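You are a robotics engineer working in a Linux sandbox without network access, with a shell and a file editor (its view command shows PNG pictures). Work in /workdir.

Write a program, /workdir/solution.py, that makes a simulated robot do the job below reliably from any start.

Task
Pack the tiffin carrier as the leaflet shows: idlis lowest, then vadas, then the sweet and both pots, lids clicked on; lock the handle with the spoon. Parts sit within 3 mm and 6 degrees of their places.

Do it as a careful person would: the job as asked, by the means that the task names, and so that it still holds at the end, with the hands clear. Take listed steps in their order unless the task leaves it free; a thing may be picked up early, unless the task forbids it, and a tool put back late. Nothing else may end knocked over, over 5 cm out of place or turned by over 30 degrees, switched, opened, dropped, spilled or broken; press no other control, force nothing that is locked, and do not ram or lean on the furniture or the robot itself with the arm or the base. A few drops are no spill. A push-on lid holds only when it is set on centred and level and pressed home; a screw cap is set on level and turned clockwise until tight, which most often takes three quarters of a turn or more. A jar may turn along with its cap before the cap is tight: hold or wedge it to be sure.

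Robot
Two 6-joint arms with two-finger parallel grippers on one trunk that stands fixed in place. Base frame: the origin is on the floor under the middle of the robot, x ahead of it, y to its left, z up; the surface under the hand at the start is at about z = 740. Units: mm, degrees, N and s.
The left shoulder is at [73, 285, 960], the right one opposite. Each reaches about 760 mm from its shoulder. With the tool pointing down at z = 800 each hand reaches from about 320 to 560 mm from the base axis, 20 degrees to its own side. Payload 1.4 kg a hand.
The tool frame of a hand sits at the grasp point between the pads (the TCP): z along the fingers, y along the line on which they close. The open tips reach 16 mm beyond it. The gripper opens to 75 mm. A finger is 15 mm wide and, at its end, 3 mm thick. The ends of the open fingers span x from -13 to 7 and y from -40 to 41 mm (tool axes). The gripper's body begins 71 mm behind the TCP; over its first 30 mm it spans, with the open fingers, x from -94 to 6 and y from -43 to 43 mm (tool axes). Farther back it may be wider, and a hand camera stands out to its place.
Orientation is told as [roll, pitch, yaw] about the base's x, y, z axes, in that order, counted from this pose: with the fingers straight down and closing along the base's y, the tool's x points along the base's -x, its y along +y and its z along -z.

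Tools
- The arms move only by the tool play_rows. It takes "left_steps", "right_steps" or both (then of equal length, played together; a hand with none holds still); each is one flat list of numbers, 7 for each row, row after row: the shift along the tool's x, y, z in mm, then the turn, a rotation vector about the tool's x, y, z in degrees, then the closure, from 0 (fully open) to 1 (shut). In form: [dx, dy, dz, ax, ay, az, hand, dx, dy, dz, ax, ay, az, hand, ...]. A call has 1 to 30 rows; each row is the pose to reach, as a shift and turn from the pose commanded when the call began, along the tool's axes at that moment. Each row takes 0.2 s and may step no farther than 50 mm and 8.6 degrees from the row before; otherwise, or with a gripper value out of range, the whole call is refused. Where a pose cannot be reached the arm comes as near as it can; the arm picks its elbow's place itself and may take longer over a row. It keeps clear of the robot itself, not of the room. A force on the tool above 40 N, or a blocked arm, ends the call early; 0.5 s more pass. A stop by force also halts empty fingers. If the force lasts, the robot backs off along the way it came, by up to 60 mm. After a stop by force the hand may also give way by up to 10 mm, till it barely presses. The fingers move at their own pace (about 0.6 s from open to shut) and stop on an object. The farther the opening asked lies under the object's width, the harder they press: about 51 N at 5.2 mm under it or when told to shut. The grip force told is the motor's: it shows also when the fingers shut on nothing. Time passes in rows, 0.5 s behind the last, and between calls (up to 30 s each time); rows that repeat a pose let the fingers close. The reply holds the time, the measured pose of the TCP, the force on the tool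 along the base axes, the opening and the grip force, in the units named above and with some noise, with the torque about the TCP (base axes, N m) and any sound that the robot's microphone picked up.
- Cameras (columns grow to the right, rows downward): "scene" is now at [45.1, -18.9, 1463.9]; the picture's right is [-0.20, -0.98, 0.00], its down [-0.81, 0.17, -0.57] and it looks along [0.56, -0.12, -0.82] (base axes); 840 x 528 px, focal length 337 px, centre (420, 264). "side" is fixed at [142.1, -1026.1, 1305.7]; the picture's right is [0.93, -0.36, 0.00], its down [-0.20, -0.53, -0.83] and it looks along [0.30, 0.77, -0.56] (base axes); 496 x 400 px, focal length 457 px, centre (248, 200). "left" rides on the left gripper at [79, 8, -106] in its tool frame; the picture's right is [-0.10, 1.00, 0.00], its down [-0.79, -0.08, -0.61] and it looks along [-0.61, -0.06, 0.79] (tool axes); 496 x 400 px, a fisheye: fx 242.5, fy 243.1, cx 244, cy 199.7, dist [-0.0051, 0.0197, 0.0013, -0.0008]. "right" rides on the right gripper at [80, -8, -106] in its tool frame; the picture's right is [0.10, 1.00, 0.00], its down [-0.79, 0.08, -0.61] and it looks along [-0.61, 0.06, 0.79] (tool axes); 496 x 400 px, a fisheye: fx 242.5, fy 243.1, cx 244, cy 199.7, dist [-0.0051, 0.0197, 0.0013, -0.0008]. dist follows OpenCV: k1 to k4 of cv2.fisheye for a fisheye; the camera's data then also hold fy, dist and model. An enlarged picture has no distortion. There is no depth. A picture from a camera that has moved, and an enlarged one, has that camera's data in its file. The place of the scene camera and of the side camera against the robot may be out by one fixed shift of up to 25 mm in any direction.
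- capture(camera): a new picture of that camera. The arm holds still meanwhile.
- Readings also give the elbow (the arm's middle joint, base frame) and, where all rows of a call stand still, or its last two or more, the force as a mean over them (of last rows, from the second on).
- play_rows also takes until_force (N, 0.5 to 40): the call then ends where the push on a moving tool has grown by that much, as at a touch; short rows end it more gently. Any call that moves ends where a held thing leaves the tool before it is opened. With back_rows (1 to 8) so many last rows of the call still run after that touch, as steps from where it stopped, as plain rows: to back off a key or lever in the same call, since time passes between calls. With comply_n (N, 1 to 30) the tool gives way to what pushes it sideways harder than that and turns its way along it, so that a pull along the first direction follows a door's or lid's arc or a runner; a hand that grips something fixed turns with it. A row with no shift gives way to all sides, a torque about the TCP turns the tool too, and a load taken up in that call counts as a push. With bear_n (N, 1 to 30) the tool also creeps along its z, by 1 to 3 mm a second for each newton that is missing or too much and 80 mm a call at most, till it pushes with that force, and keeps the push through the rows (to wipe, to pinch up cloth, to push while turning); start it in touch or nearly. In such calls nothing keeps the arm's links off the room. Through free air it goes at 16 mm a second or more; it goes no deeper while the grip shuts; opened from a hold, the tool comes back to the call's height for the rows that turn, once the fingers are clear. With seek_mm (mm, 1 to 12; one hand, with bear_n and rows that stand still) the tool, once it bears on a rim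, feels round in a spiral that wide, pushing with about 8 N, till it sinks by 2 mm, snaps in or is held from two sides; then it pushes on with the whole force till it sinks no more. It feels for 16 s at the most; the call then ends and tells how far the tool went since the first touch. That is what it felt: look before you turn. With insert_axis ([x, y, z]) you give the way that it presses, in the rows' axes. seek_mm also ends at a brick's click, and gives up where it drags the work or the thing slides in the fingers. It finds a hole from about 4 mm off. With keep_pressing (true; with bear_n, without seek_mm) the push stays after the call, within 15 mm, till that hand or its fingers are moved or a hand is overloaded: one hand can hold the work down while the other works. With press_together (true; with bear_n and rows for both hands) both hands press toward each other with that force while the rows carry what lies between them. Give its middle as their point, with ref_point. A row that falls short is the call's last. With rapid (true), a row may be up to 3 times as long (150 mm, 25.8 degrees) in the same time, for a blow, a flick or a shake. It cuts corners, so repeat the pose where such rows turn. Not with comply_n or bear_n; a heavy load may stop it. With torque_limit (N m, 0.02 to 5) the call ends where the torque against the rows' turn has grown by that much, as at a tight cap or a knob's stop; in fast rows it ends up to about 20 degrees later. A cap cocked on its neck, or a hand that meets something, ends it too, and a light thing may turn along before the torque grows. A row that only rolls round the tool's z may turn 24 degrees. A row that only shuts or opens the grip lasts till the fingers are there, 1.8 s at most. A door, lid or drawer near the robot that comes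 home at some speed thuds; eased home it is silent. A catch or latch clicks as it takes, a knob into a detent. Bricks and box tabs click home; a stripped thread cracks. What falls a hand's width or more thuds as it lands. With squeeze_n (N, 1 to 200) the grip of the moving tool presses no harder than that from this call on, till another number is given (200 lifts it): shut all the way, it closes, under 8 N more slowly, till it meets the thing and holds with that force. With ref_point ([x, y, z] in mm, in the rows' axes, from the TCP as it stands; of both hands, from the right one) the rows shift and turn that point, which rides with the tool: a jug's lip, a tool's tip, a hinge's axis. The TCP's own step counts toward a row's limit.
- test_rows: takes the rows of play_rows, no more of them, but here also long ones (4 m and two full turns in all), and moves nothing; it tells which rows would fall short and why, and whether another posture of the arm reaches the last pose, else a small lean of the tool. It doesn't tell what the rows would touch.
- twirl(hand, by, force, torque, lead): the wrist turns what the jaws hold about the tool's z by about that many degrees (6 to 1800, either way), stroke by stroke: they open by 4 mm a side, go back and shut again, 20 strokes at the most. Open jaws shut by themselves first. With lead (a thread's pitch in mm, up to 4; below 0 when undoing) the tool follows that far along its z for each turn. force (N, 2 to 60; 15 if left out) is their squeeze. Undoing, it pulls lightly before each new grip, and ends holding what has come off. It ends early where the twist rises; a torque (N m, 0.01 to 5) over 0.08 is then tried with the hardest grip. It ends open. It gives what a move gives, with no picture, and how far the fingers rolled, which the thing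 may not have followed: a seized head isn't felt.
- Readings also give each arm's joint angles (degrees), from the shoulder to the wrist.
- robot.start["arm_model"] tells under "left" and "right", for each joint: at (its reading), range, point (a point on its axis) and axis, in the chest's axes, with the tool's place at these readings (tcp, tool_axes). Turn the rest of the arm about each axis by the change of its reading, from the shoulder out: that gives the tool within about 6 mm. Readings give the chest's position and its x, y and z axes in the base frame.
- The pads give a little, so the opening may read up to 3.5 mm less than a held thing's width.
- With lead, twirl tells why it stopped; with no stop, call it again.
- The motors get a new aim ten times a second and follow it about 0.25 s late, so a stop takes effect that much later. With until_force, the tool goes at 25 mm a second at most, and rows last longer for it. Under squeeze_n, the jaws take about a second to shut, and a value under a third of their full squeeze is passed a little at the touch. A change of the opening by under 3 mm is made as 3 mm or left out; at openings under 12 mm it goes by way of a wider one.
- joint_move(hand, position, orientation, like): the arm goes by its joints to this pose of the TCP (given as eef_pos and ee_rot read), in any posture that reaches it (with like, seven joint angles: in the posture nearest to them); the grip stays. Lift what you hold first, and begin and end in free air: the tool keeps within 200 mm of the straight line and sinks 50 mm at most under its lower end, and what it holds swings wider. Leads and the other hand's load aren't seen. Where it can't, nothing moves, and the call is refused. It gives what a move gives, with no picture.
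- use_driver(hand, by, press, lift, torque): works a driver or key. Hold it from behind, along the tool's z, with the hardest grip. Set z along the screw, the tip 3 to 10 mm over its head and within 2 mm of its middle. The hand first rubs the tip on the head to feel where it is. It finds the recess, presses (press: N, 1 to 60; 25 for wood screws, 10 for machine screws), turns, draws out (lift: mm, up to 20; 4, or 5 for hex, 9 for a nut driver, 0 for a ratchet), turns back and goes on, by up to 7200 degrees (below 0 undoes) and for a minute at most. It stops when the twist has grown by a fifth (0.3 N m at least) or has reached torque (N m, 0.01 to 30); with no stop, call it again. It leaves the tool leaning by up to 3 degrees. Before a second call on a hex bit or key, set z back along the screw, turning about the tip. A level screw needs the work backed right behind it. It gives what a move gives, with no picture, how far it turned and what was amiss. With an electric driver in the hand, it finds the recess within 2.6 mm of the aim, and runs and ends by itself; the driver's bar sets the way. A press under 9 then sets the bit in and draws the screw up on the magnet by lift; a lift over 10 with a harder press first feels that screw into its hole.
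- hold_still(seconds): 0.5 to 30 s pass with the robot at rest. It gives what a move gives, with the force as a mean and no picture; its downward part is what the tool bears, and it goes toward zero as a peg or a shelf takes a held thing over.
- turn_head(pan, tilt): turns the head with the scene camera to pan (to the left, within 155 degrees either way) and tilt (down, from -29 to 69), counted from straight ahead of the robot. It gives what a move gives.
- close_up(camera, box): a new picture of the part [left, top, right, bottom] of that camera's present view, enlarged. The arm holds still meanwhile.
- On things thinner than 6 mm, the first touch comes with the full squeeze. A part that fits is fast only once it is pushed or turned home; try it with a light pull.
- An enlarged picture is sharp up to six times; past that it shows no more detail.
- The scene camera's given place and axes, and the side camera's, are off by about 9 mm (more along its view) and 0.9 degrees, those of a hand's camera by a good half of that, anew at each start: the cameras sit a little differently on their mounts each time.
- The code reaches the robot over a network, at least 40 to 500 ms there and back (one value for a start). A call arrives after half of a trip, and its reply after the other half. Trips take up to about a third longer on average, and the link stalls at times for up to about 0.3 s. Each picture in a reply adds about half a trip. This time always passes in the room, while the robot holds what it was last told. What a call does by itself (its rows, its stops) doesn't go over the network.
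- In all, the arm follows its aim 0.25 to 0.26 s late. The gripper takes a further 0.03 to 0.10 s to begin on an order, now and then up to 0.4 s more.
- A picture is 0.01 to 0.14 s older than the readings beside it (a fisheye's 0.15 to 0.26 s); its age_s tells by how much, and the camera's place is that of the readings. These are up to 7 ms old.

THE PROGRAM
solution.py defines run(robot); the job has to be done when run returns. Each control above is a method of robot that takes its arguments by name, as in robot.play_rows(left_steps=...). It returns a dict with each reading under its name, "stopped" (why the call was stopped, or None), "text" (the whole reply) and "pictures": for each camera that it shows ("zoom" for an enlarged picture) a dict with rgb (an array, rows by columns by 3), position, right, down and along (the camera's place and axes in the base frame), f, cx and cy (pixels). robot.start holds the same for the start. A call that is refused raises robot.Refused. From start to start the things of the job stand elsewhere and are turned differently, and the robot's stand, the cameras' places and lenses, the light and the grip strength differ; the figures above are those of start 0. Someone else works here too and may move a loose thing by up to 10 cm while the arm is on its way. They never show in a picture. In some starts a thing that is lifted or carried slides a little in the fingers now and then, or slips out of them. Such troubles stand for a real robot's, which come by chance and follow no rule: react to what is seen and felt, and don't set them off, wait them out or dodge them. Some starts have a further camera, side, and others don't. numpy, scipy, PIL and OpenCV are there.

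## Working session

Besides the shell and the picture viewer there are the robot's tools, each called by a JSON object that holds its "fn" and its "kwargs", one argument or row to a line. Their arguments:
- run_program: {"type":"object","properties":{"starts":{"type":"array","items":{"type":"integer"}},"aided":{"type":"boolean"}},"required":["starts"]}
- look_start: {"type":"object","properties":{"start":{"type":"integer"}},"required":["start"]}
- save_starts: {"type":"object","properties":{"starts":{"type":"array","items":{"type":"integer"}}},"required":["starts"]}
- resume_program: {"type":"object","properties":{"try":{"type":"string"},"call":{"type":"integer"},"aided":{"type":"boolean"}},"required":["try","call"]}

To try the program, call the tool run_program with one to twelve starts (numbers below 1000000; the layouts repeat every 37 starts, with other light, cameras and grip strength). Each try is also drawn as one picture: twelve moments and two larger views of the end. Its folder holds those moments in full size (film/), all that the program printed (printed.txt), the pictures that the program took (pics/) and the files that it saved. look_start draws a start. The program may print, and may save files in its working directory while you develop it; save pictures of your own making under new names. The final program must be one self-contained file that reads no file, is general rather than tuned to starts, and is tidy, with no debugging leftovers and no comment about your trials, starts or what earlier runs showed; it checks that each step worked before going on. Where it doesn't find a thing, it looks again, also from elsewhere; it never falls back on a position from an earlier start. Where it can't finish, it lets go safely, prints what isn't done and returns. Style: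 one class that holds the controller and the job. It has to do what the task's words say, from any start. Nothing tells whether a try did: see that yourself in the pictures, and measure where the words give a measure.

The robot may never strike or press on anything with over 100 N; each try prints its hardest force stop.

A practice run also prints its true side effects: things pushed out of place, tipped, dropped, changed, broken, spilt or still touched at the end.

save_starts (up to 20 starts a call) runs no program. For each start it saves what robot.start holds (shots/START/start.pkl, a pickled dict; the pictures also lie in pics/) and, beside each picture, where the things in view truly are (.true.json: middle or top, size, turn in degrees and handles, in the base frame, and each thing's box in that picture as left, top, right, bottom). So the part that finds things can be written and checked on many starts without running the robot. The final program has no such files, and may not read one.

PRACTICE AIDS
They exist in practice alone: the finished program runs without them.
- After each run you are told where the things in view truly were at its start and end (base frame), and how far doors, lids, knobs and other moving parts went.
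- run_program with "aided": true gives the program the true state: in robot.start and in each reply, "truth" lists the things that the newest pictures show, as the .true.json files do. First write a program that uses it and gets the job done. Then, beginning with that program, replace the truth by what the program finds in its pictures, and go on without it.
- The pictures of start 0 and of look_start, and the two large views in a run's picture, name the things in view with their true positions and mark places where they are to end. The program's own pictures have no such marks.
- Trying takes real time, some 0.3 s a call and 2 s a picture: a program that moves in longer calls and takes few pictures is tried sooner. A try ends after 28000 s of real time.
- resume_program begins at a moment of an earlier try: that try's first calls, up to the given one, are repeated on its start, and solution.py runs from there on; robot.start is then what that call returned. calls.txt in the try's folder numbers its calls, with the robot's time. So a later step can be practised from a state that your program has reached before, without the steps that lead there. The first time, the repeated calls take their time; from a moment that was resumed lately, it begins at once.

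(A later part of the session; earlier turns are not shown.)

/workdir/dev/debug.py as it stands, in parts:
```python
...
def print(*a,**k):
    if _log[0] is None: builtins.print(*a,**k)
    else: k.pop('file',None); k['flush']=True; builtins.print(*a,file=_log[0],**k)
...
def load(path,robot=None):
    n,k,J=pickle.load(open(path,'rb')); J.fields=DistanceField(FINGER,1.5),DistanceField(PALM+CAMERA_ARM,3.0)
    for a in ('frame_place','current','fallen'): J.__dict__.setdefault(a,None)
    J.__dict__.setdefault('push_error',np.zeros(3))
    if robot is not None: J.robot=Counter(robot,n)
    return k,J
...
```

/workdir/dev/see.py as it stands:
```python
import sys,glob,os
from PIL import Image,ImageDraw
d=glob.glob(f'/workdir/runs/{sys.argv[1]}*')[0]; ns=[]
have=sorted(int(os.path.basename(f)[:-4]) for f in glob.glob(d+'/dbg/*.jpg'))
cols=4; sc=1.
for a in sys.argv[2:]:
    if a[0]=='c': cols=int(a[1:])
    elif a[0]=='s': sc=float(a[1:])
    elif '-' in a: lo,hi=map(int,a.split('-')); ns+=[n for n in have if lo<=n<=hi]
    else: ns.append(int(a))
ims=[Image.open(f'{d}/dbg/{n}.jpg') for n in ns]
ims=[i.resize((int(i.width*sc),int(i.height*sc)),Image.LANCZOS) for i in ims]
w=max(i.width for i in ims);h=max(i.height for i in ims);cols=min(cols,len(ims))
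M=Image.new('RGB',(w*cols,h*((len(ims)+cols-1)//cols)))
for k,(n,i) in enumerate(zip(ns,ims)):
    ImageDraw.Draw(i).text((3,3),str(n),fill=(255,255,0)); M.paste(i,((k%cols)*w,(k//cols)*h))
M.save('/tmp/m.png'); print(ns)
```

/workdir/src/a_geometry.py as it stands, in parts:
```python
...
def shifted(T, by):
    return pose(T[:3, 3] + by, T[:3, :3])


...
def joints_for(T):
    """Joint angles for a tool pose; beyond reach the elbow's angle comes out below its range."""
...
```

View /tmp/m.png

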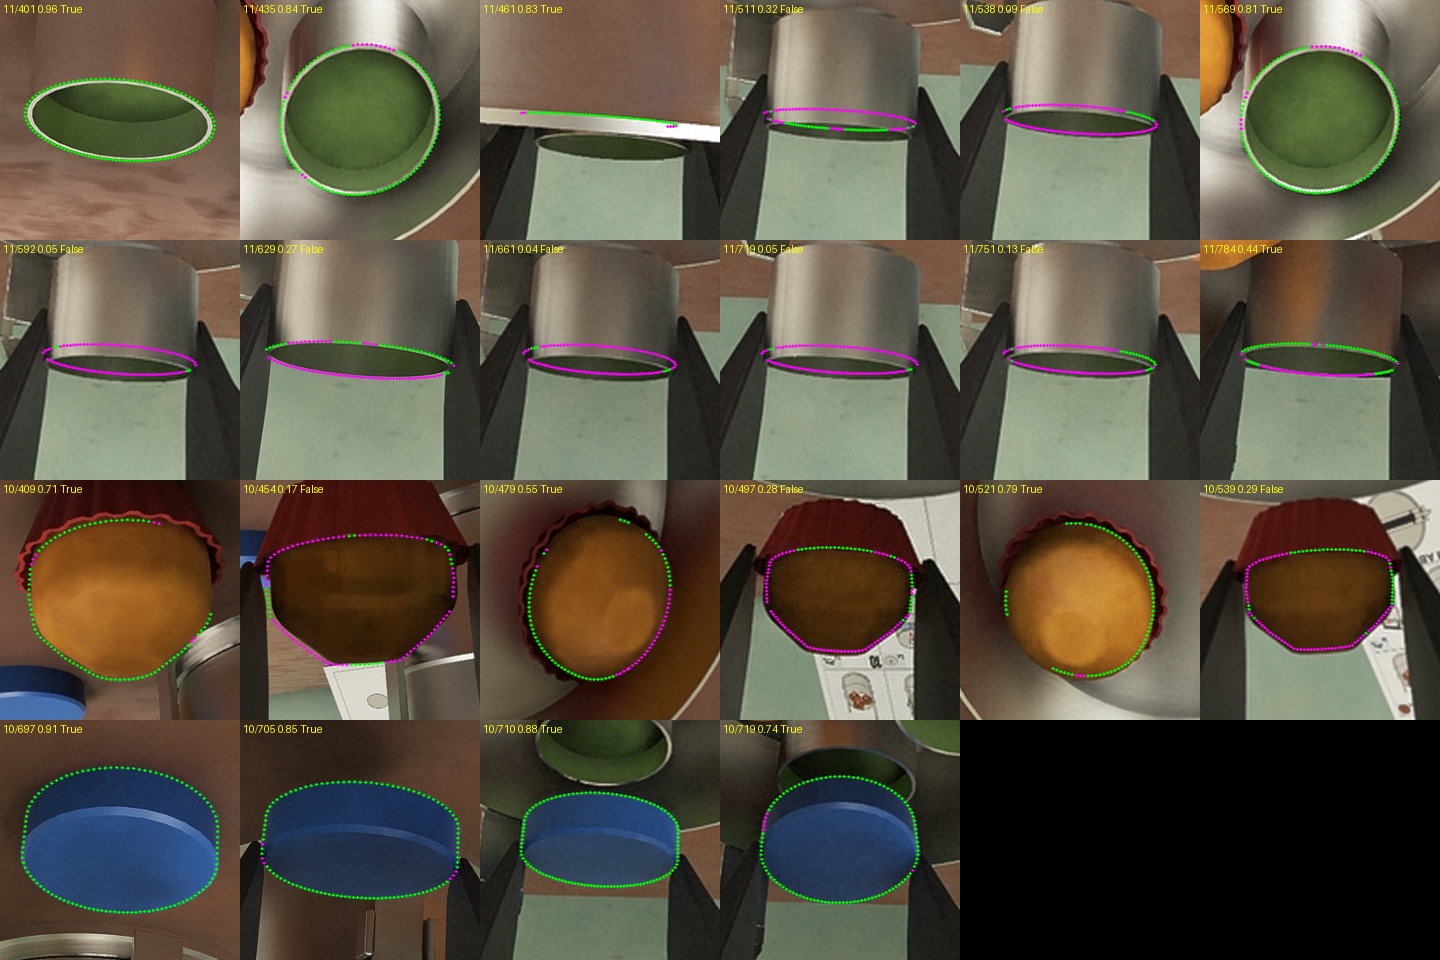

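```bash
cd /workdir; awk '/#617 TAKE/{on=1} /#647 TAKE/{on=0} on' runs/023_start11/log.txt | cut -c1-150 | grep -v ' laddoo0 '; echo; awk '/#694 TAKE/{on=1} /RECOVER 3/{on=0} on' runs/023_start10/log.txt | cut -c1-150| grep -v -E ' (laddoo0|pot1) '; python dev/see.py 023_start10 710 714 719-723 s0.7 c4
```

```text
  #617 TAKE pot0 right tilt 40 side 0 room 7/8 at [423 -86 839]
      #618 gap right 49 {} -> 30.9 F 0.0
      #619 travel right to [30 417 -57 56 40 0] miss 1.8
      ~620 r pot0 REJ2 sc 0.17 sh 1.00 su 8 ch [21.4 7.0 0.9 -0.1 -0.1 -0.6] pr [6.1 6.1 1.0]
      #621 reach right 10.1>1.2 in 1 off [1.0 0.5 0.6] lead [1.2 1.1 1.8 0.3 -0.2 0.1] F [-0.7 0.1 -0.5]
      ~622 r pot0 ok1 sc 0.78 sh 0.86 su 4 ch [5.9 -0.4 1.8 -0.3 -0.1 0.0] pr [6.1 6.1 1.1]
      #623 reach right 8.0>1.5 in 1 off [-1.4 -0.4 0.7] lead [0.4 0.9 2.2 0.4 -0.3 0.1] F [1.1 0.8 0.5]
      #626 reach right 11.7>0.6 in 3 off [-0.5 0.3 -0.1] lead [-0.0 0.5 0.7 0.1 -0.0 0.0] F [-0.2 -0.1 1.0]
      #627 gap right 0 {'squeeze_n': 12} -> 41.7 F 15.5
      ~629 r pot0 REJ2 sc 0.20 sh 0.95 su 3 ch [1.1 -1.1 6.7 1.7 0.9 -0.5] pr [2.8 1.1 1.2]
  #629 taken True in hand off [0.3 0.4 -0.1 0.5 -0.2 0.8]
      #630 travel right to [30 413 -32 55 40 -0] miss 16.1
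      #633 reach right 2.4>0.8 in 2 off [0.5 0.6 0.3] lead [0.1 1.1 2.4 0.3 -0.3 0.1] F [0.5 0.3 -0.9]
      ~634 r tin0 ok1 sc 0.70 sh 0.65 su 6 ch [-0.4 1.2 -1.4 0.1 -0.2 -0.3] pr [1.5 1.5 1.2]
      ~634 r pot0 REJ2 sc 0.16 sh 0.46 su 5 ch [-4.8 -8.3 -4.7 1.8 -1.1 -0.8] pr [2.7 1.1 1.2]
      #637 reach right 0.8>0.8 in 3 off [-0.1 -0.7 0.3] lead [0.2 0.9 2.9 0.4 -0.3 0.1] F [0.7 0.2 -0.8]
      #639 reach right 2.4>0.7 in 1 off [0.5 -0.2 -0.5] lead [0.6 0.7 2.6 0.4 -0.2 0.2] F [0.6 0.2 -0.5]
      ~640 r tin0 ok2 sc 0.62 sh 0.70 su 3 ch [0.1 0.8 -0.6 0.1 -0.1 -0.1] pr [0.9 0.9 0.8]
      ~640 r pot0 ok1 sc 0.72 sh 0.96 su 2 ch [0.3 -0.0 1.4 0.1 -0.4 -0.4] pr [2.8 1.2 1.2]
      #641 reach right 2.1>0.6 in 1 off [-0.6 0.0 -0.4] lead [0.2 0.8 2.4 0.4 -0.2 0.1] F [-0.2 -0.6 -0.1]
      #642 reach right 8.1>0.3 in 1 off [0.1 0.2 -0.1] lead [0.3 0.9 2.3 0.4 -0.2 0.1] F [0.4 0.9 0.2]
   #643 NOTE seat [1.78 1.05 4.09]
      #644 gap right 46 {} -> 46.7 F 0.1
      #646 travel right to [29 418 -27 11 7 -6] miss 2.2
      ~647 r tin0 ok1 sc 0.79 sh 0.90 su 1 ch [-0.0 -1.3 0.3 -0.0 0.0 -0.3] pr [2.0 2.0 1.2]
      ~647 r pot0 ok1 sc 0.78 sh 1.00 su 7 ch [-3.8 -4.6 0.1 -0.0 -0.0 -0.6] pr [3.0 2.0 0.4]
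   #647 NOTE pot off [-0.15 4.10 0.00]

  #694 TAKE cap0 right tilt 38 side 0 room 15/5 at [385 -183 740]
      #695 gap right 64 {} -> 63.7 F 0.0
      #696 travel right to [19 340 -175 41 38 -0] miss 1.9
      ~697 r cap0 ok1 sc 0.91 sh 1.00 su 2 ch [-0.8 0.1 -0.3 0.1 0.1 -0.0] pr [1.3 1.6 1.1]
      #698 reach right 6.9>0.4 in 1 off [0.2 0.2 0.5] lead [-0.4 1.5 2.5 0.2 -0.4 0.2] F [-0.9 -0.2 1.0]
      ~699 r cap0 ok1 sc 0.88 sh 1.00 su 9 ch [0.3 0.9 0.5 0.1 -0.1 0.1] pr [0.7 0.6 0.6]
      #702 reach right 11.9>0.7 in 3 off [0.1 -0.3 -1.0] lead [-0.3 1.3 1.0 0.1 -0.2 0.2] F [-0.3 0.4 0.9]
      #703 gap right 0 {'squeeze_n': 8} -> 47.6 F 6.9
      ~705 r cap0 ok1 sc 0.85 sh 1.00 su 3 ch [-1.8 -0.3 -1.0 -0.2 -0.3 -0.1] pr [1.5 0.8 1.0]
  #705 taken True in hand off [-2.9 -0.0 -2.7 0.4 -0.0 0.3]
      #706 travel right to [33 457 -42 47 38 -0] miss 30.5
      ~707 r tin1 ok1 sc 0.71 sh 0.68 su 2 ch [-1.4 -0.6 -0.3 -0.1 0.1 0.2] pr [1.7 1.8 1.3]
      ~707 r cap0 ok1 sc 0.85 sh 1.00 su 1 ch [-0.2 0.0 0.1 0.0 -0.1 0.2] pr [1.0 0.1 0.5]
      ~707 r pot0 ok2 sc 0.90 sh 1.00 su 1 ch [1.5 1.7 0.1 0.0 -0.0 0.1] pr [0.3 0.3 0.3]
      #709 reach right 2.1>1.0 in 1 off [-0.1 -0.1 1.5] lead [-0.4 1.2 1.9 0.2 -0.4 0.2] F [0.0 1.5 -0.4]
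      ~710 r tin1 ok1 sc 0.75 sh 0.71 su 3 ch [-0.1 1.3 0.1 0.0 0.0 -0.2] pr [1.1 0.9 0.9]
      ~710 r cap0 ok1 sc 0.88 sh 1.00 su 0 ch [-0.1 0.1 0.1 0.0 -0.2 0.2] pr [1.0 0.3 0.5]
      ~710 r pot0 ok1 sc 0.68 sh 1.00 su 8 ch [0.0 -0.0 0.7 0.0 -0.2 0.1] pr [0.4 0.3 0.4]
      #713 reach right 3.1>0.4 in 3 off [-0.1 -0.2 0.0] lead [-0.6 1.1 2.4 0.2 -0.2 0.1] F [-0.2 0.3 -0.6]
      ~714 r tin1 ok1 sc 0.75 sh 0.70 su 1 ch [0.3 -0.3 -0.4 -0.0 -0.1 -0.0] pr [0.5 0.5 0.5]
      ~714 r cap0 ok1 sc 0.86 sh 1.00 su 0 ch [-0.1 0.0 0.1 0.0 -0.1 0.1] pr [0.9 0.3 0.5]
      ~714 r pot0 ok1 sc 0.74 sh 1.00 su 3 ch [-0.0 0.0 0.3 0.0 -0.1 0.1] pr [0.4 0.2 0.3]
      #716 reach right 1.9>0.5 in 2 off [-0.1 0.4 -0.3] lead [-0.4 0.8 2.4 0.2 -0.2 0.1] F [-0.8 -0.5 -0.1]
      #718 reach right 3.9>0.8 in 1 off [-0.3 -0.6 -0.5] lead [-0.6 0.5 2.1 0.1 -0.4 -0.0] F [0.0 -0.8 -0.1]
      ~719 r tin1 ok1 sc 0.71 sh 0.67 su 2 ch [-0.4 -0.4 -0.3 0.0 0.0 0.1] pr [0.8 0.7 0.7]
      ~719 r cap0 ok2 sc 0.73 sh 1.00 su 20 ch [2.5 -0.3 0.2 -2.3 -17.5 0.3] pr [0.9 0.3 0.5]
      ~719 r pot0 ok2 sc 0.63 sh 0.50 su 7 ch [15.8 0.4 0.1 -0.0 0.0 -0.2] pr [0.4 0.2 0.3]
      #722 reach right 24.5>5.8 in 3 off [0.3 5.6 -2.4] lead [-0.6 0.5 2.1 0.1 -0.4 -0.0] F [0.0 -2.0 1.7]
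      ~723 r tin1 REJ2 sc 0.18 sh 0.76 su 7 ch [-7.4 5.7 2.6 0.1 0.5 1.9] pr [1.4 1.4 1.2]
      ~723 r cap0 ok2 sc 0.75 sh 0.98 su 2 ch [2.4 0.2 2.1 -2.9 -4.6 1.2] pr [1.6 0.4 1.3]
      ~723 r pot0 ok1 sc 0.66 sh 0.45 su 6 ch [3.1 -0.5 2.5 -0.3 -0.4 -0.0] pr [1.6 1.5 1.3]
   TROUBLE the tin is not where it was @ debug_run/attempt/cap_pot/set_in/lower/watch
the first pot's lid: the tin is not where it was
[710, 714, 719, 723]
```

View /workdir/runs/023_start10/film.png

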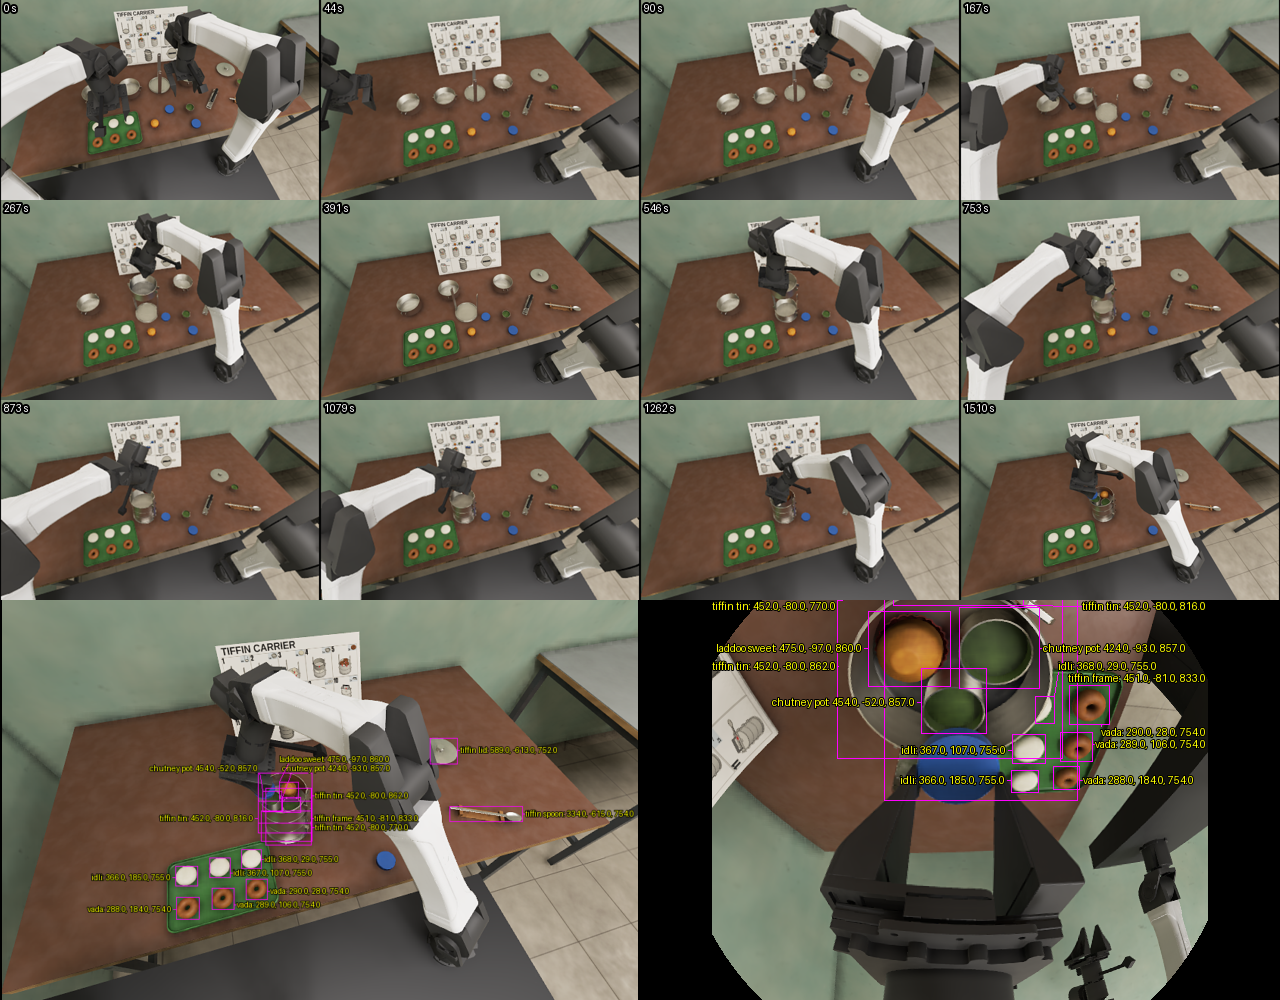

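```bash
cd /workdir; grep -E '^ *(52[3-7]|46[0-2])\b' runs/023_start0/calls.txt | cut -c1-260; awk '/#445 taken/{on=1} /#501 NOTE/{on=0} on' runs/023_start0/log.txt | grep -v TEXT | sed -E 's/STOPPED.*row ([0-9]+).*/STOP r\1/; s/^ +//' | cut -c1-125; python - <<'EOF'
exec(open('/workdir/dev/debug.py').read())
k,J=load('runs/023_start0/ckrec2.pkl'); print(J.arms['left'].read,J.arms['left'].offsets, joints_for(shifted(J.command['left'],-SHOULDER['left'])));print(J.reply['text'][:600])
EOF
```

```text
460 1034.7 s play_rows
461 1036.6 s play_rows
462 1038.3 s play_rows
523 1160.2 s play_rows
524 1160.4 s close_up
525 1163.7 s play_rows
526 1166.7 s play_rows
527 1169.9 s play_rows
#445 taken True in hand off [0.1 -0.5 0.5 -1.7 0.1 0.7]
#447 travel right to [18 382 31 13 13 -2] miss 3.2
~448 r tin2 ok1 sc 0.73 sh 0.76 su 1 ch [-0.1 0.0 0.2 -0.2 0.2 -0.1] pr [0.6 0.5 0.5]
~448 r frame0 ok1 sc 0.80 sh 0.41 su 1 ch [-1.2 0.6 0.4 0.0 0.1 0.1] pr [2.5 2.2 1.1]
~449 r tin2 ok1 sc 0.78 sh 0.76 su 2 ch [-0.2 0.0 0.1 -0.0 0.2 -0.1] pr [0.5 0.4 0.3]
~449 r frame0 ok1 sc 0.75 sh 0.44 su 1 ch [-0.1 -0.2 0.0 -0.0 0.0 0.0] pr [0.4 0.4 0.9]
~449 r tin1 ok1 sc 0.65 sh 0.57 su 3 ch [-0.1 -0.3 -0.1 -0.0 -0.0 0.0] pr [0.4 0.3 0.9]
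#452 reach right 3.2>1.5 in 3 off [-0.7 1.3 -0.4] lead [-2.1 3.0 3.9 0.5 -0.4 0.0] F [-0.3 -0.2 -1.5]
~453 r tin2 ok1 sc 0.76 sh 0.75 su 0 ch [-0.1 -0.1 0.1 -0.1 0.1 0.0] pr [0.5 0.4 0.4]
~453 r frame0 ok1 sc 0.72 sh 0.45 su 5 ch [0.8 0.9 -0.1 0.1 -0.0 -0.1] pr [0.8 0.7 0.8]
~454 r tin2 ok1 sc 0.80 sh 0.75 su 1 ch [-0.1 0.0 0.1 -0.0 0.1 -0.1] pr [0.4 0.3 0.3]
~454 r frame0 ok1 sc 0.75 sh 0.45 su 0 ch [-0.0 0.1 0.1 0.0 0.0 0.0] pr [0.4 0.3 0.8]
~454 r tin1 ok1 sc 0.67 sh 0.59 su 1 ch [-0.0 -0.0 -0.2 -0.0 -0.0 -0.0] pr [0.3 0.3 0.8]
~456 r tin2 ok1 sc 0.76 sh 0.75 su 1 ch [-0.0 -0.1 -0.0 -0.1 0.1 0.0] pr [0.5 0.4 0.4]
~456 r frame0 ok1 sc 0.75 sh 0.45 su 1 ch [0.0 0.5 0.1 0.0 0.0 -0.0] pr [0.9 0.7 0.8]
~457 r tin2 ok1 sc 0.81 sh 0.75 su 1 ch [-0.1 -0.0 0.1 -0.0 0.1 -0.1] pr [0.4 0.3 0.3]
~457 r frame0 ok1 sc 0.75 sh 0.45 su 1 ch [-0.1 -0.1 0.1 -0.0 0.0 -0.0] pr [0.3 0.3 0.7]
~457 r tin1 ok1 sc 0.66 sh 0.56 su 2 ch [-0.0 -0.1 -0.1 -0.0 -0.0 -0.0] pr [0.3 0.3 0.7]
#459 reach right 1.1>0.5 in 2 off [-0.3 0.3 -0.2] lead [-1.6 3.0 3.8 0.6 -0.3 0.1] F [-0.2 0.8 -1.0]
#460 STOP r6
#461 STOP r4
#462 STOP r3
~464 r tin2 ok1 sc 0.74 sh 0.76 su 12 ch [3.3 -2.4 0.7 -2.4 -4.8 0.4] pr [2.1 2.0 2.0]
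~464 r frame0 ok1 sc 0.76 sh 0.42 su 1 ch [-0.1 -1.0 0.0 -0.1 -0.0 0.2] pr [2.0 1.8 0.9]
~465 r tin2 ok1 sc 0.79 sh 0.76 su 1 ch [0.2 0.1 0.2 0.1 0.0 -0.1] pr [0.7 0.5 0.4]
~465 r frame0 ok1 sc 0.76 sh 0.45 su 2 ch [-0.4 0.1 0.2 0.0 0.1 0.0] pr [0.4 0.4 0.8]
~465 r tin1 ok1 sc 0.68 sh 0.60 su 2 ch [-0.1 -0.0 -0.3 -0.0 -0.0 -0.1] pr [0.4 0.3 0.8]
#468 reach right 5.3>1.7 in 3 off [0.5 -1.5 -1.0] lead [0.0 0.1 2.9 0.3 -0.3 -0.0] F [-2.4 -0.4 -2.2]
~469 r tin2 ok1 sc 0.64 sh 0.76 su 1 ch [0.2 0.0 -0.2 -0.0 -0.1 0.1] pr [0.6 0.5 0.5]
~469 r frame0 ok1 sc 0.72 sh 0.46 su 2 ch [0.3 1.1 0.0 0.1 -0.0 -0.1] pr [1.3 1.1 0.9]
~470 r tin2 ok1 sc 0.68 sh 0.76 su 1 ch [0.1 0.1 -0.0 0.1 -0.1 -0.1] pr [0.5 0.4 0.3]
~470 r frame0 ok1 sc 0.75 sh 0.46 su 1 ch [-0.1 -0.0 0.2 0.0 0.0 0.1] pr [0.4 0.3 0.8]
~470 r tin1 ok1 sc 0.69 sh 0.66 su 1 ch [-0.1 -0.1 -0.3 -0.0 -0.0 0.0] pr [0.3 0.3 0.8]
~472 r tin2 ok1 sc 0.67 sh 0.77 su 1 ch [0.1 0.1 -0.1 0.0 -0.1 0.0] pr [0.5 0.4 0.4]
~472 r frame0 ok1 sc 0.68 sh 0.46 su 3 ch [0.1 0.9 -0.0 0.1 -0.0 -0.1] pr [0.9 0.7 0.7]
~473 r tin2 ok1 sc 0.72 sh 0.76 su 1 ch [0.0 0.1 0.0 0.1 -0.0 -0.1] pr [0.4 0.3 0.3]
~473 r frame0 ok1 sc 0.72 sh 0.45 su 1 ch [-0.1 0.1 -0.0 -0.0 0.0 0.0] pr [0.3 0.3 0.6]
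~473 r tin1 ok1 sc 0.70 sh 0.63 su 1 ch [-0.0 -0.1 -0.2 -0.0 -0.0 -0.0] pr [0.3 0.3 0.6]
#476 reach right 0.8>0.8 in 3 off [-0.1 0.7 0.6] lead [0.3 0.4 3.4 0.4 -0.4 -0.1] F [-1.2 1.2 -0.9]
#477 STOP r6
#478 STOP r3
~480 r tin2 ok1 sc 0.63 sh 0.77 su 5 ch [2.3 -0.1 0.2 -0.7 -3.2 -0.7] pr [2.1 2.0 2.0]
~480 r frame0 ok1 sc 0.74 sh 0.45 su 1 ch [0.1 0.1 0.2 0.0 0.0 0.4] pr [1.9 1.7 0.8]
~481 r tin2 ok1 sc 0.65 sh 0.77 su 2 ch [0.6 -0.0 0.2 0.0 -0.2 0.2] pr [0.8 0.5 0.4]
~481 r frame0 ok1 sc 0.74 sh 0.45 su 2 ch [-0.1 -0.1 0.1 -0.0 0.0 0.0] pr [0.4 0.4 0.7]
~481 r tin1 ok1 sc 0.68 sh 0.66 su 1 ch [-0.2 -0.1 -0.3 -0.0 -0.0 -0.1] pr [0.3 0.3 0.7]
#484 reach right 3.4>0.9 in 3 off [0.6 0.6 -0.3] lead [-0.9 0.3 3.5 -0.3 -0.2 0.3] F [-0.4 0.8 -0.4]
~485 r tin2 ok1 sc 0.62 sh 0.77 su 1 ch [0.3 -0.0 -0.1 0.0 -0.1 0.0] pr [0.7 0.5 0.4]
~485 r frame0 ok1 sc 0.79 sh 0.36 su 2 ch [-1.0 -0.3 0.6 -0.0 0.1 0.1] pr [1.1 1.0 0.8]
~486 r tin2 ok1 sc 0.65 sh 0.77 su 2 ch [0.2 -0.1 0.1 -0.0 -0.1 0.1] pr [0.5 0.4 0.3]
~486 r frame0 ok1 sc 0.73 sh 0.45 su 1 ch [-0.0 -0.2 0.1 -0.0 0.0 0.0] pr [0.3 0.3 0.7]
~486 r tin1 ok1 sc 0.66 sh 0.70 su 1 ch [-0.1 -0.2 -0.3 -0.0 -0.0 -0.1] pr [0.3 0.3 0.7]
#488 reach right 2.2>0.2 in 2 off [-0.2 -0.0 -0.1] lead [-1.5 0.3 3.5 -0.3 -0.2 0.4] F [0.8 -0.3 -1.4]
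~490 r tin2 ok1 sc 0.64 sh 0.77 su 1 ch [0.2 0.0 0.0 0.0 -0.1 0.1] pr [0.5 0.4 0.4]
~490 r frame0 ok1 sc 0.77 sh 0.41 su 0 ch [-0.3 0.2 0.2 0.0 0.0 0.0] pr [1.0 0.8 0.7]
~491 r tin2 ok1 sc 0.68 sh 0.77 su 1 ch [0.1 -0.1 0.1 -0.0 -0.0 0.0] pr [0.5 0.3 0.3]
~491 r frame0 ok1 sc 0.76 sh 0.46 su 1 ch [0.0 -0.1 0.1 -0.0 -0.0 -0.0] pr [0.3 0.3 0.6]
~491 r tin1 ok1 sc 0.68 sh 0.67 su 1 ch [-0.1 -0.1 -0.2 -0.0 -0.0 -0.1] pr [0.3 0.2 0.6]
#492 reach right 1.1>0.5 in 1 off [-0.0 -0.4 0.6] lead [-1.5 0.1 3.8 -0.2 -0.1 0.4] F [-0.5 0.3 -0.8]
#494 reach right 1.6>0.9 in 1 off [-0.1 -0.8 -0.7] lead [-1.6 -0.4 3.4 -0.2 -0.1 0.4] F [0.2 -0.2 -0.6]
~495 r tin2 ok1 sc 0.65 sh 0.77 su 0 ch [0.1 0.0 0.0 -0.0 -0.0 0.0] pr [0.5 0.4 0.4]
~495 r frame0 ok1 sc 0.73 sh 0.46 su 1 ch [-0.5 0.4 0.5 0.0 0.1 -0.0] pr [1.2 1.0 0.8]
~496 r tin2 ok1 sc 0.70 sh 0.77 su 1 ch [0.0 -0.0 0.1 -0.0 -0.0 0.0] pr [0.4 0.3 0.2]
~496 r frame0 ok1 sc 0.74 sh 0.46 su 1 ch [0.1 -0.0 0.2 -0.0 -0.0 -0.0] pr [0.4 0.3 0.5]
~496 r tin1 ok1 sc 0.74 sh 0.59 su 0 ch [0.1 0.0 -0.1 -0.0 -0.0 -0.1] pr [0.3 0.2 0.5]
#498 reach right 3.5>0.9 in 1 off [-0.6 -0.7 -0.0] lead [-1.9 -0.9 3.4 -0.3 -0.1 0.4] F [-0.9 0.2 -0.7]
~499 r tin2 ok1 sc 0.67 sh 0.57 su 1 ch [0.0 -0.0 0.1 -0.2 0.0 0.1] pr [0.5 0.4 0.4]
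~499 r frame0 ok1 sc 0.75 sh 0.49 su 1 ch [-0.4 0.3 -0.2 0.0 0.0 -0.1] pr [1.4 1.3 1.0]
~500 r tin2 ok1 sc 0.72 sh 0.57 su 1 ch [-0.1 -0.1 0.0 -0.0 0.1 -0.0] pr [0.4 0.3 0.2]
~500 r frame0 ok1 sc 0.80 sh 0.42 su 1 ch [0.1 -0.1 -0.1 -0.0 -0.0 -0.0] pr [0.4 0.2 0.2]
~500 r tin1 ok1 sc 0.74 sh 0.37 su 4 ch [0.4 0.1 -0.1 -0.1 0.0 -0.1] pr [0.3 0.2 0.3]
[-53.13  66.52  25.54  66.89  15.65 -21.1 ] [ 0.46  1.06  0.16 -1.55 -1.34  2.27] [-53.27  66.35  24.79  67.13  15.69 -21.18]
time: 1169.9
left_eef_pos: [417.6, -127.4, 879.1]
left_ee_rot: [6.7, -25.2, -30.6]
left_wrist_force: [1.7, -3.1, -0.5]
left_ft_torque: [0.03, -0.01, 0.03]
left_finger_gap: 45.4
left_finger_force: 5.8
left_joint angles: [53.1, 66.2, 0.0, 26.1, 66.6, 105.7, 21.1]
left_elbow: [217.2, 91.2, 1066.1]
right_eef_pos: [69.7, -564.9, 1012.0]
right_ee_rot: [-0.7, -19.3, -84.1]
right_wrist_force: [-0.4, 0.2, -0.3]
right_ft_torque: [0.03, -0.02, 0.0]
right_finger_gap: 17.2
right_finger_force: 0.0
right_joint angles: [-87.7, -9.3, 0.0, 105.6, 64.4, 89.5, -3.4]
right_elbow: [58.9, -277.0, 1221.1]
left joints
```

```bash
cd /workdir; wc -l src/*.py; cat src/c_parts.py
```

```text
   191 src/a_geometry.py
   140 src/b_shapes.py
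   141 src/c_parts.py
   160 src/d_match.py
    98 src/e_survey.py
   124 src/f_world.py
   312 src/g_control.py
   222 src/h_look.py
   263 src/i_carry.py
   534 src/j_job.py
  2185 total


# ---------------------------------------------------------------- the parts of the carrier and the things round it

TABLE = 740.0
TIN_HEIGHT, TIN_PITCH, TIN_FLOOR, BASE_FLOOR = 52.0, 46.0, 2.5, 4.0
UPRIGHT_X, UPRIGHT_TOP = 61.0, 186.0
CAP_SEAT, LID_SEAT, HANDLE_SEAT, SPOON_SEAT = 22.0, 142.0, 166.0, 168.5
SOFT = 6.0  # newtons that food may be squeezed with
SPOON_HOME, SPOON_TIP, SPOON_NECK = 18.6, 97.0, -53.0
# Places in a tin, whose x runs from upright to upright.
BACK, FRONT_LEFT, FRONT_RIGHT = np.array([[0, 30, TIN_FLOOR], [-26, -15, TIN_FLOOR], [26, -15, TIN_FLOOR]])


def marked(colour, height, *patches, yaws=(0,), ignored=(), inland=12):
    """What a thing shows from above: patches of a colour at a height, to be tried at these turns."""
    return SimpleNamespace(colour=colour, height=height, patches=patches, yaws=yaws, ignored=ignored, inland=inland)


def part(solids, mark, count=1, period=0, edges=(), bodies=(), skin=None, grips=(), width=0.0, opening=0.0,
         least_gap=None, squeeze=40.0, growth=0.35, off_tone=0.0, pinch=None):
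    """period: degrees after which it looks the same (0: round). width, opening and squeeze belong to its grips."""
    corners = np.vstack(solids)
    if pinch is not None:
        grips = [pinch.grip(tilt, side, 0) for tilt in (0, 10, 18, 26, 32, 38, 44, 50, 54)
                 for side in range(-pinch.side, pinch.side + 1, 4)]
    skin = np.vstack([skin_of(solid) for solid in solids]) if skin is None else skin
    return SimpleNamespace(
        planes=np.array([planes_of(solid) for solid in solids]), mark=mark, count=count, period=period,
        edges=np.vstack(list(edges) + [np.zeros((0, 16))]), bodies=bodies, skin=skin, grips=list(grips),
        width=width, least_gap=width - 7 if least_gap is None else least_gap, opening=opening,
        squeeze=squeeze, growth=growth, off_tone=off_tone, pinch=pinch, height=corners[:, 2].max(),
        radius=np.hypot(*corners[:, :2].T).max(), breadth=corners[:, 1].max(),
        spun=period and len(mark.yaws) == 1,
        footprint=corners[ConvexHull(corners[:, :2]).vertices] * [1, 1, 0])


def grip(point, pad, yaw, tilt, side=0.0):
    """The tool's pose that brings the pads' point (x, z) to a point of a part."""
    R = aimed(yaw, tilt, side)
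    return pose(point - R @ [pad[0], 0, pad[1]], R)


def pinched(height, pad, play, side=0):
    """How a round thing is held: at a height, by a point of the pads give or take, and how far askew at most."""
    return SimpleNamespace(play=play, side=side,
                           grip=lambda tilt, askew, off: grip(height * UP, (pad[0] + off, pad[1]), 0, tilt, askew))


def frame_shape():
    inner, outer, half, head, shoulder = UPRIGHT_X - 1.35, UPRIGHT_X + 1.35, 8.6, 4.9, 179.4
    upright = np.vstack([box((inner, outer), (-half, half), (8, shoulder)), box((inner, outer), (-head, head), (UPRIGHT_TOP,))])
    top = [face(rectangle(inner, outer, -head, head, UPRIGHT_TOP), skip=[0, 2], weight=3)]
    for sign, x in ((-1, inner), (1, outer)):
        slope = [[inner, sign * head, UPRIGHT_TOP], [outer, sign * head, UPRIGHT_TOP],
                 [outer, sign * half, shoulder], [inner, sign * half, shoulder]]
        eye = [[x, -5.1, 170.7], [x, 5.1, 170.7], [x, 5.1, 177.1], [x, -5.1, 177.1]]
        top += [face(slope, EITHER, unit([0, sign * (UPRIGHT_TOP - shoulder), half - head]), skip=[0, 2], weight=2),
                face(eye, EITHER, np.array([sign, 0, 0]), weight=2)]
    return part(both_ends([upright]) + [lathe([(62, 0), (62, 2)], 20)], marked("steel", 4, circle(61, 0)), period=180,
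                edges=[face(circle(62.6, 3.6))] + both_ends(top), bodies=[(b, EITHER, 0.4) for b in both_ends([upright])],
                skin=np.vstack([skin_of(b) for b in both_ends([upright])] + [circle(62.6, 4, 60)]),
                grips=[grip(np.array([UPRIGHT_X, 0, 165]), (-3, 2), yaw, tilt)
                       for yaw in (90, -90, 0, 180) for tilt in (0, 15, 30, 42, 54)],
                width=17, least_gap=-1, opening=42)


def tin_shape():
    lugs = both_ends([box((57, 67), (y - 1.5, y + 1.5), (30, 43)) for y in (-11.35, 11.35)])
    tops = both_ends([face(rectangle(60, 67.2, y - 1.6, y + 1.6, 43), skip=[3], weight=2) for y in (-11.35, 11.35)])
    rings = [circle(56.7, z, 110 if z > 50 else 60) for z in (TIN_HEIGHT, 45, 38, 30, 22, 15, 8)]
    return part(wall(56.5, 57, 0, 50) + [lathe([(56, 0), (56, 1)], 20)], marked("steel", TIN_HEIGHT, circle(56, 0)),
                count=3, period=180, edges=tops + [face(circle(55.6, 51.7, 60), hole=True, weight=0.6)],
                bodies=[(lathe([(57.75, 49.6), (57.45, TIN_HEIGHT)]), BRIGHT, 1)], off_tone=0.35,
                skin=np.vstack(rings + [skin_of(lug, 6) for lug in lugs]),
                grips=[grip(57 * along(at) + TIN_HEIGHT * UP, (-8, -7), at + way, tilt)
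                       for at in (40, 55, 70, 80, 90, 100, 110, 125, 140) for way in (90, -90)
                       for tilt in (0, 12, 22, 32, 42, 52, 60)],
                width=3, least_gap=-1, opening=26)


def handle_shape():
    bar = lathe([(6.1, -45.7), (7.1, -44.2), (7.1, 44.2), (6.1, 45.7)], 16)[:, ::-1] + 42 * UP
    slot = face(rectangle(UPRIGHT_X - 2.5, UPRIGHT_X + 2.5, -9.4, 9.4, 4.6), hole=True, weight=2)
    return part([box((-69, 69), (-13.7, 13.7), (0, 3)), lathe([(7, -46), (7, 46)], 12)[:, ::-1] + 42 * UP],
                marked("black", 42, rectangle(-44, 44, -6, 6, 0), yaws=range(0, 180, 5)), period=180,
                edges=[face(rectangle(-69.1, 69.1, -13.8, 13.8, 4.6))] + both_ends([slot]), bodies=[(bar, DARK, 0.7)],
                grips=[grip(42 * UP, (-2, 5), 0, tilt, side) for tilt in (0, 10, 20, 30, 40) for side in (0, -15, 15)],
                width=14, opening=40)


def spoon_shape():
    stem = np.array([[SPOON_NECK, -4.1], [91, -4.1], [SPOON_TIP, -2], [SPOON_TIP, 2], [91, 4.1], [SPOON_NECK, 4.1]])
    bowl = np.vstack([circle(15 * np.cos(a), 5.9 + 1.7 * np.sin(a), 32, (-74.8, 0), 22 / 15) for a in (-0.8, 0, 0.8)])
    return part([box((SPOON_NECK, SPOON_TIP), (-4, 4), (3, 5)), np.vstack([circle(14, z, 16, (-75, 0), 1.5) for z in (2, 5)])],
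                marked("steel", 16, np.c_[stem, np.zeros(6)], circle(14, 0, 16, (-75, 0), 1.5), yaws=range(0, 360, 5)),
                period=360,
                edges=[face(np.c_[stem, np.full(6, 5.4)], skip=[5])], bodies=[(bowl, BRIGHT, 0.7)],
                grips=[grip(np.array([-25, 0, 3.5]), (1, 13), yaw, tilt) for yaw in (0, 180) for tilt in (0, 10, 20, 30)],
                width=8, opening=30)


def cake_shape(radius, height, shoulder, colour, tone, off_tone):
    return part([lathe([(radius - 3, 3), (radius - 3, height - 4)], 16)], marked(colour, height / 2, circle(radius - 3, 0)),
                count=3, bodies=[(lathe(cushion(radius, height, shoulder)), tone, 1)],
                skin=lathe(cushion(radius, height, shoulder)[4::2], 32),
                pinch=pinched(11, (1.5, 12.5), 1.5, 8), width=47.2, opening=64, squeeze=SOFT, growth=0.4, off_tone=off_tone)


def leaflet_shape():
    sheet = np.vstack([box((0, 8), (-215, 215), (0,)), box((150, 200), (-215, 215), (0, 265))])
    foot = marked("steel", 0, rectangle(0, 50, -213, 213, 0), yaws=range(-60, 61, 4),
                  ignored=[rectangle(40, 90, -250, 250, 0)], inland=60)
    return part([sheet], foot, period=360, skin=skin_of(sheet, 14))


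SHAPES = {
    "frame": frame_shape(), "tin": tin_shape(), "handle": handle_shape(), "spoon": spoon_shape(),
    "idli": cake_shape(23.8, 23, 0.54, "steel", BRIGHT, 0.85), "vada": cake_shape(23.8, 21, 0.48, "fried", ORANGE, 0.0),
    "lid": part([lathe([(57, 0), (57, 6)], 20), lathe([(10, 6), (10, 23)], 12)], marked("steel", 8, circle(57, 0)),
                edges=[face(circle(58.3, 7.5)), face(circle(11.1, 23.7, 16), EITHER)],
                skin=np.vstack([circle(r, 7.5, int(r * 1.4)) for r in (58, 45, 32, 20)] + [lathe([(11, 15), (11, 24)], 16)]),
                pinch=pinched(16.5, (1, 11), 0), width=22, opening=48),
    "pot": part([lathe([(20, 0), (20, 28)], 16)], marked("chutney", 26, circle(16, 0)), count=2,
                edges=[face(circle(21.6, 29.6))], skin=lathe([(21, 10), (21, 20), (21, 30)], 32),
                pinch=pinched(23, (0, 10), 4.5), width=42, opening=60, squeeze=12),
    "cap": part([lathe([(22, 0), (22, 9)], 16)], marked("blue", 8, circle(21, 0)), count=2,
                bodies=[(lathe([(23.7, 0), (23.7, 9.7), (22.9, 10.5)]), BLUE, 1)],
                skin=np.vstack([lathe([(23.3, 1), (23.3, 10)], 32), circle(12, 10, 12)]),
                pinch=pinched(5.5, (1.5, 13), 3), width=46, opening=64, squeeze=8),
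    "laddoo": part([lathe([(19, 3), (19, 27)], 16)], marked("orange", 26, circle(16, 0)),
                   bodies=[(lathe([(19.5, 14), (20, 19), (19.3, 25.5), (14.5, 30.5), (8, 35.5)]), YELLOW, 1)],
                   skin=lathe([(21, 6), (23.5, 16), (19.5, 25), (10, 35)], 32),
                   pinch=pinched(16, (1, 10.5), 2.5), width=46.8, opening=64, squeeze=SOFT, growth=0.5),
    "tray": part([box((-88, 88), (-130, 130), (0, 2))], marked("green", 8, rectangle(-86, 86, -128, 128, 0), yaws=range(0, 180, 5)),
                 period=180,
                 skin=np.vstack([skin_of(box(xs, ys, (10, 11)), 8) for xs, ys in (
                     ((-88, -84), (-130, 130)), ((84, 88), (-130, 130)), ((-88, 88), (-130, -126)), ((-88, 88), (126, 130)))])),
    "rest": part([box((-62, 62), (-17, 17), (0, 5))], None, count=0),
    "leaflet": leaflet_shape(),
}
```

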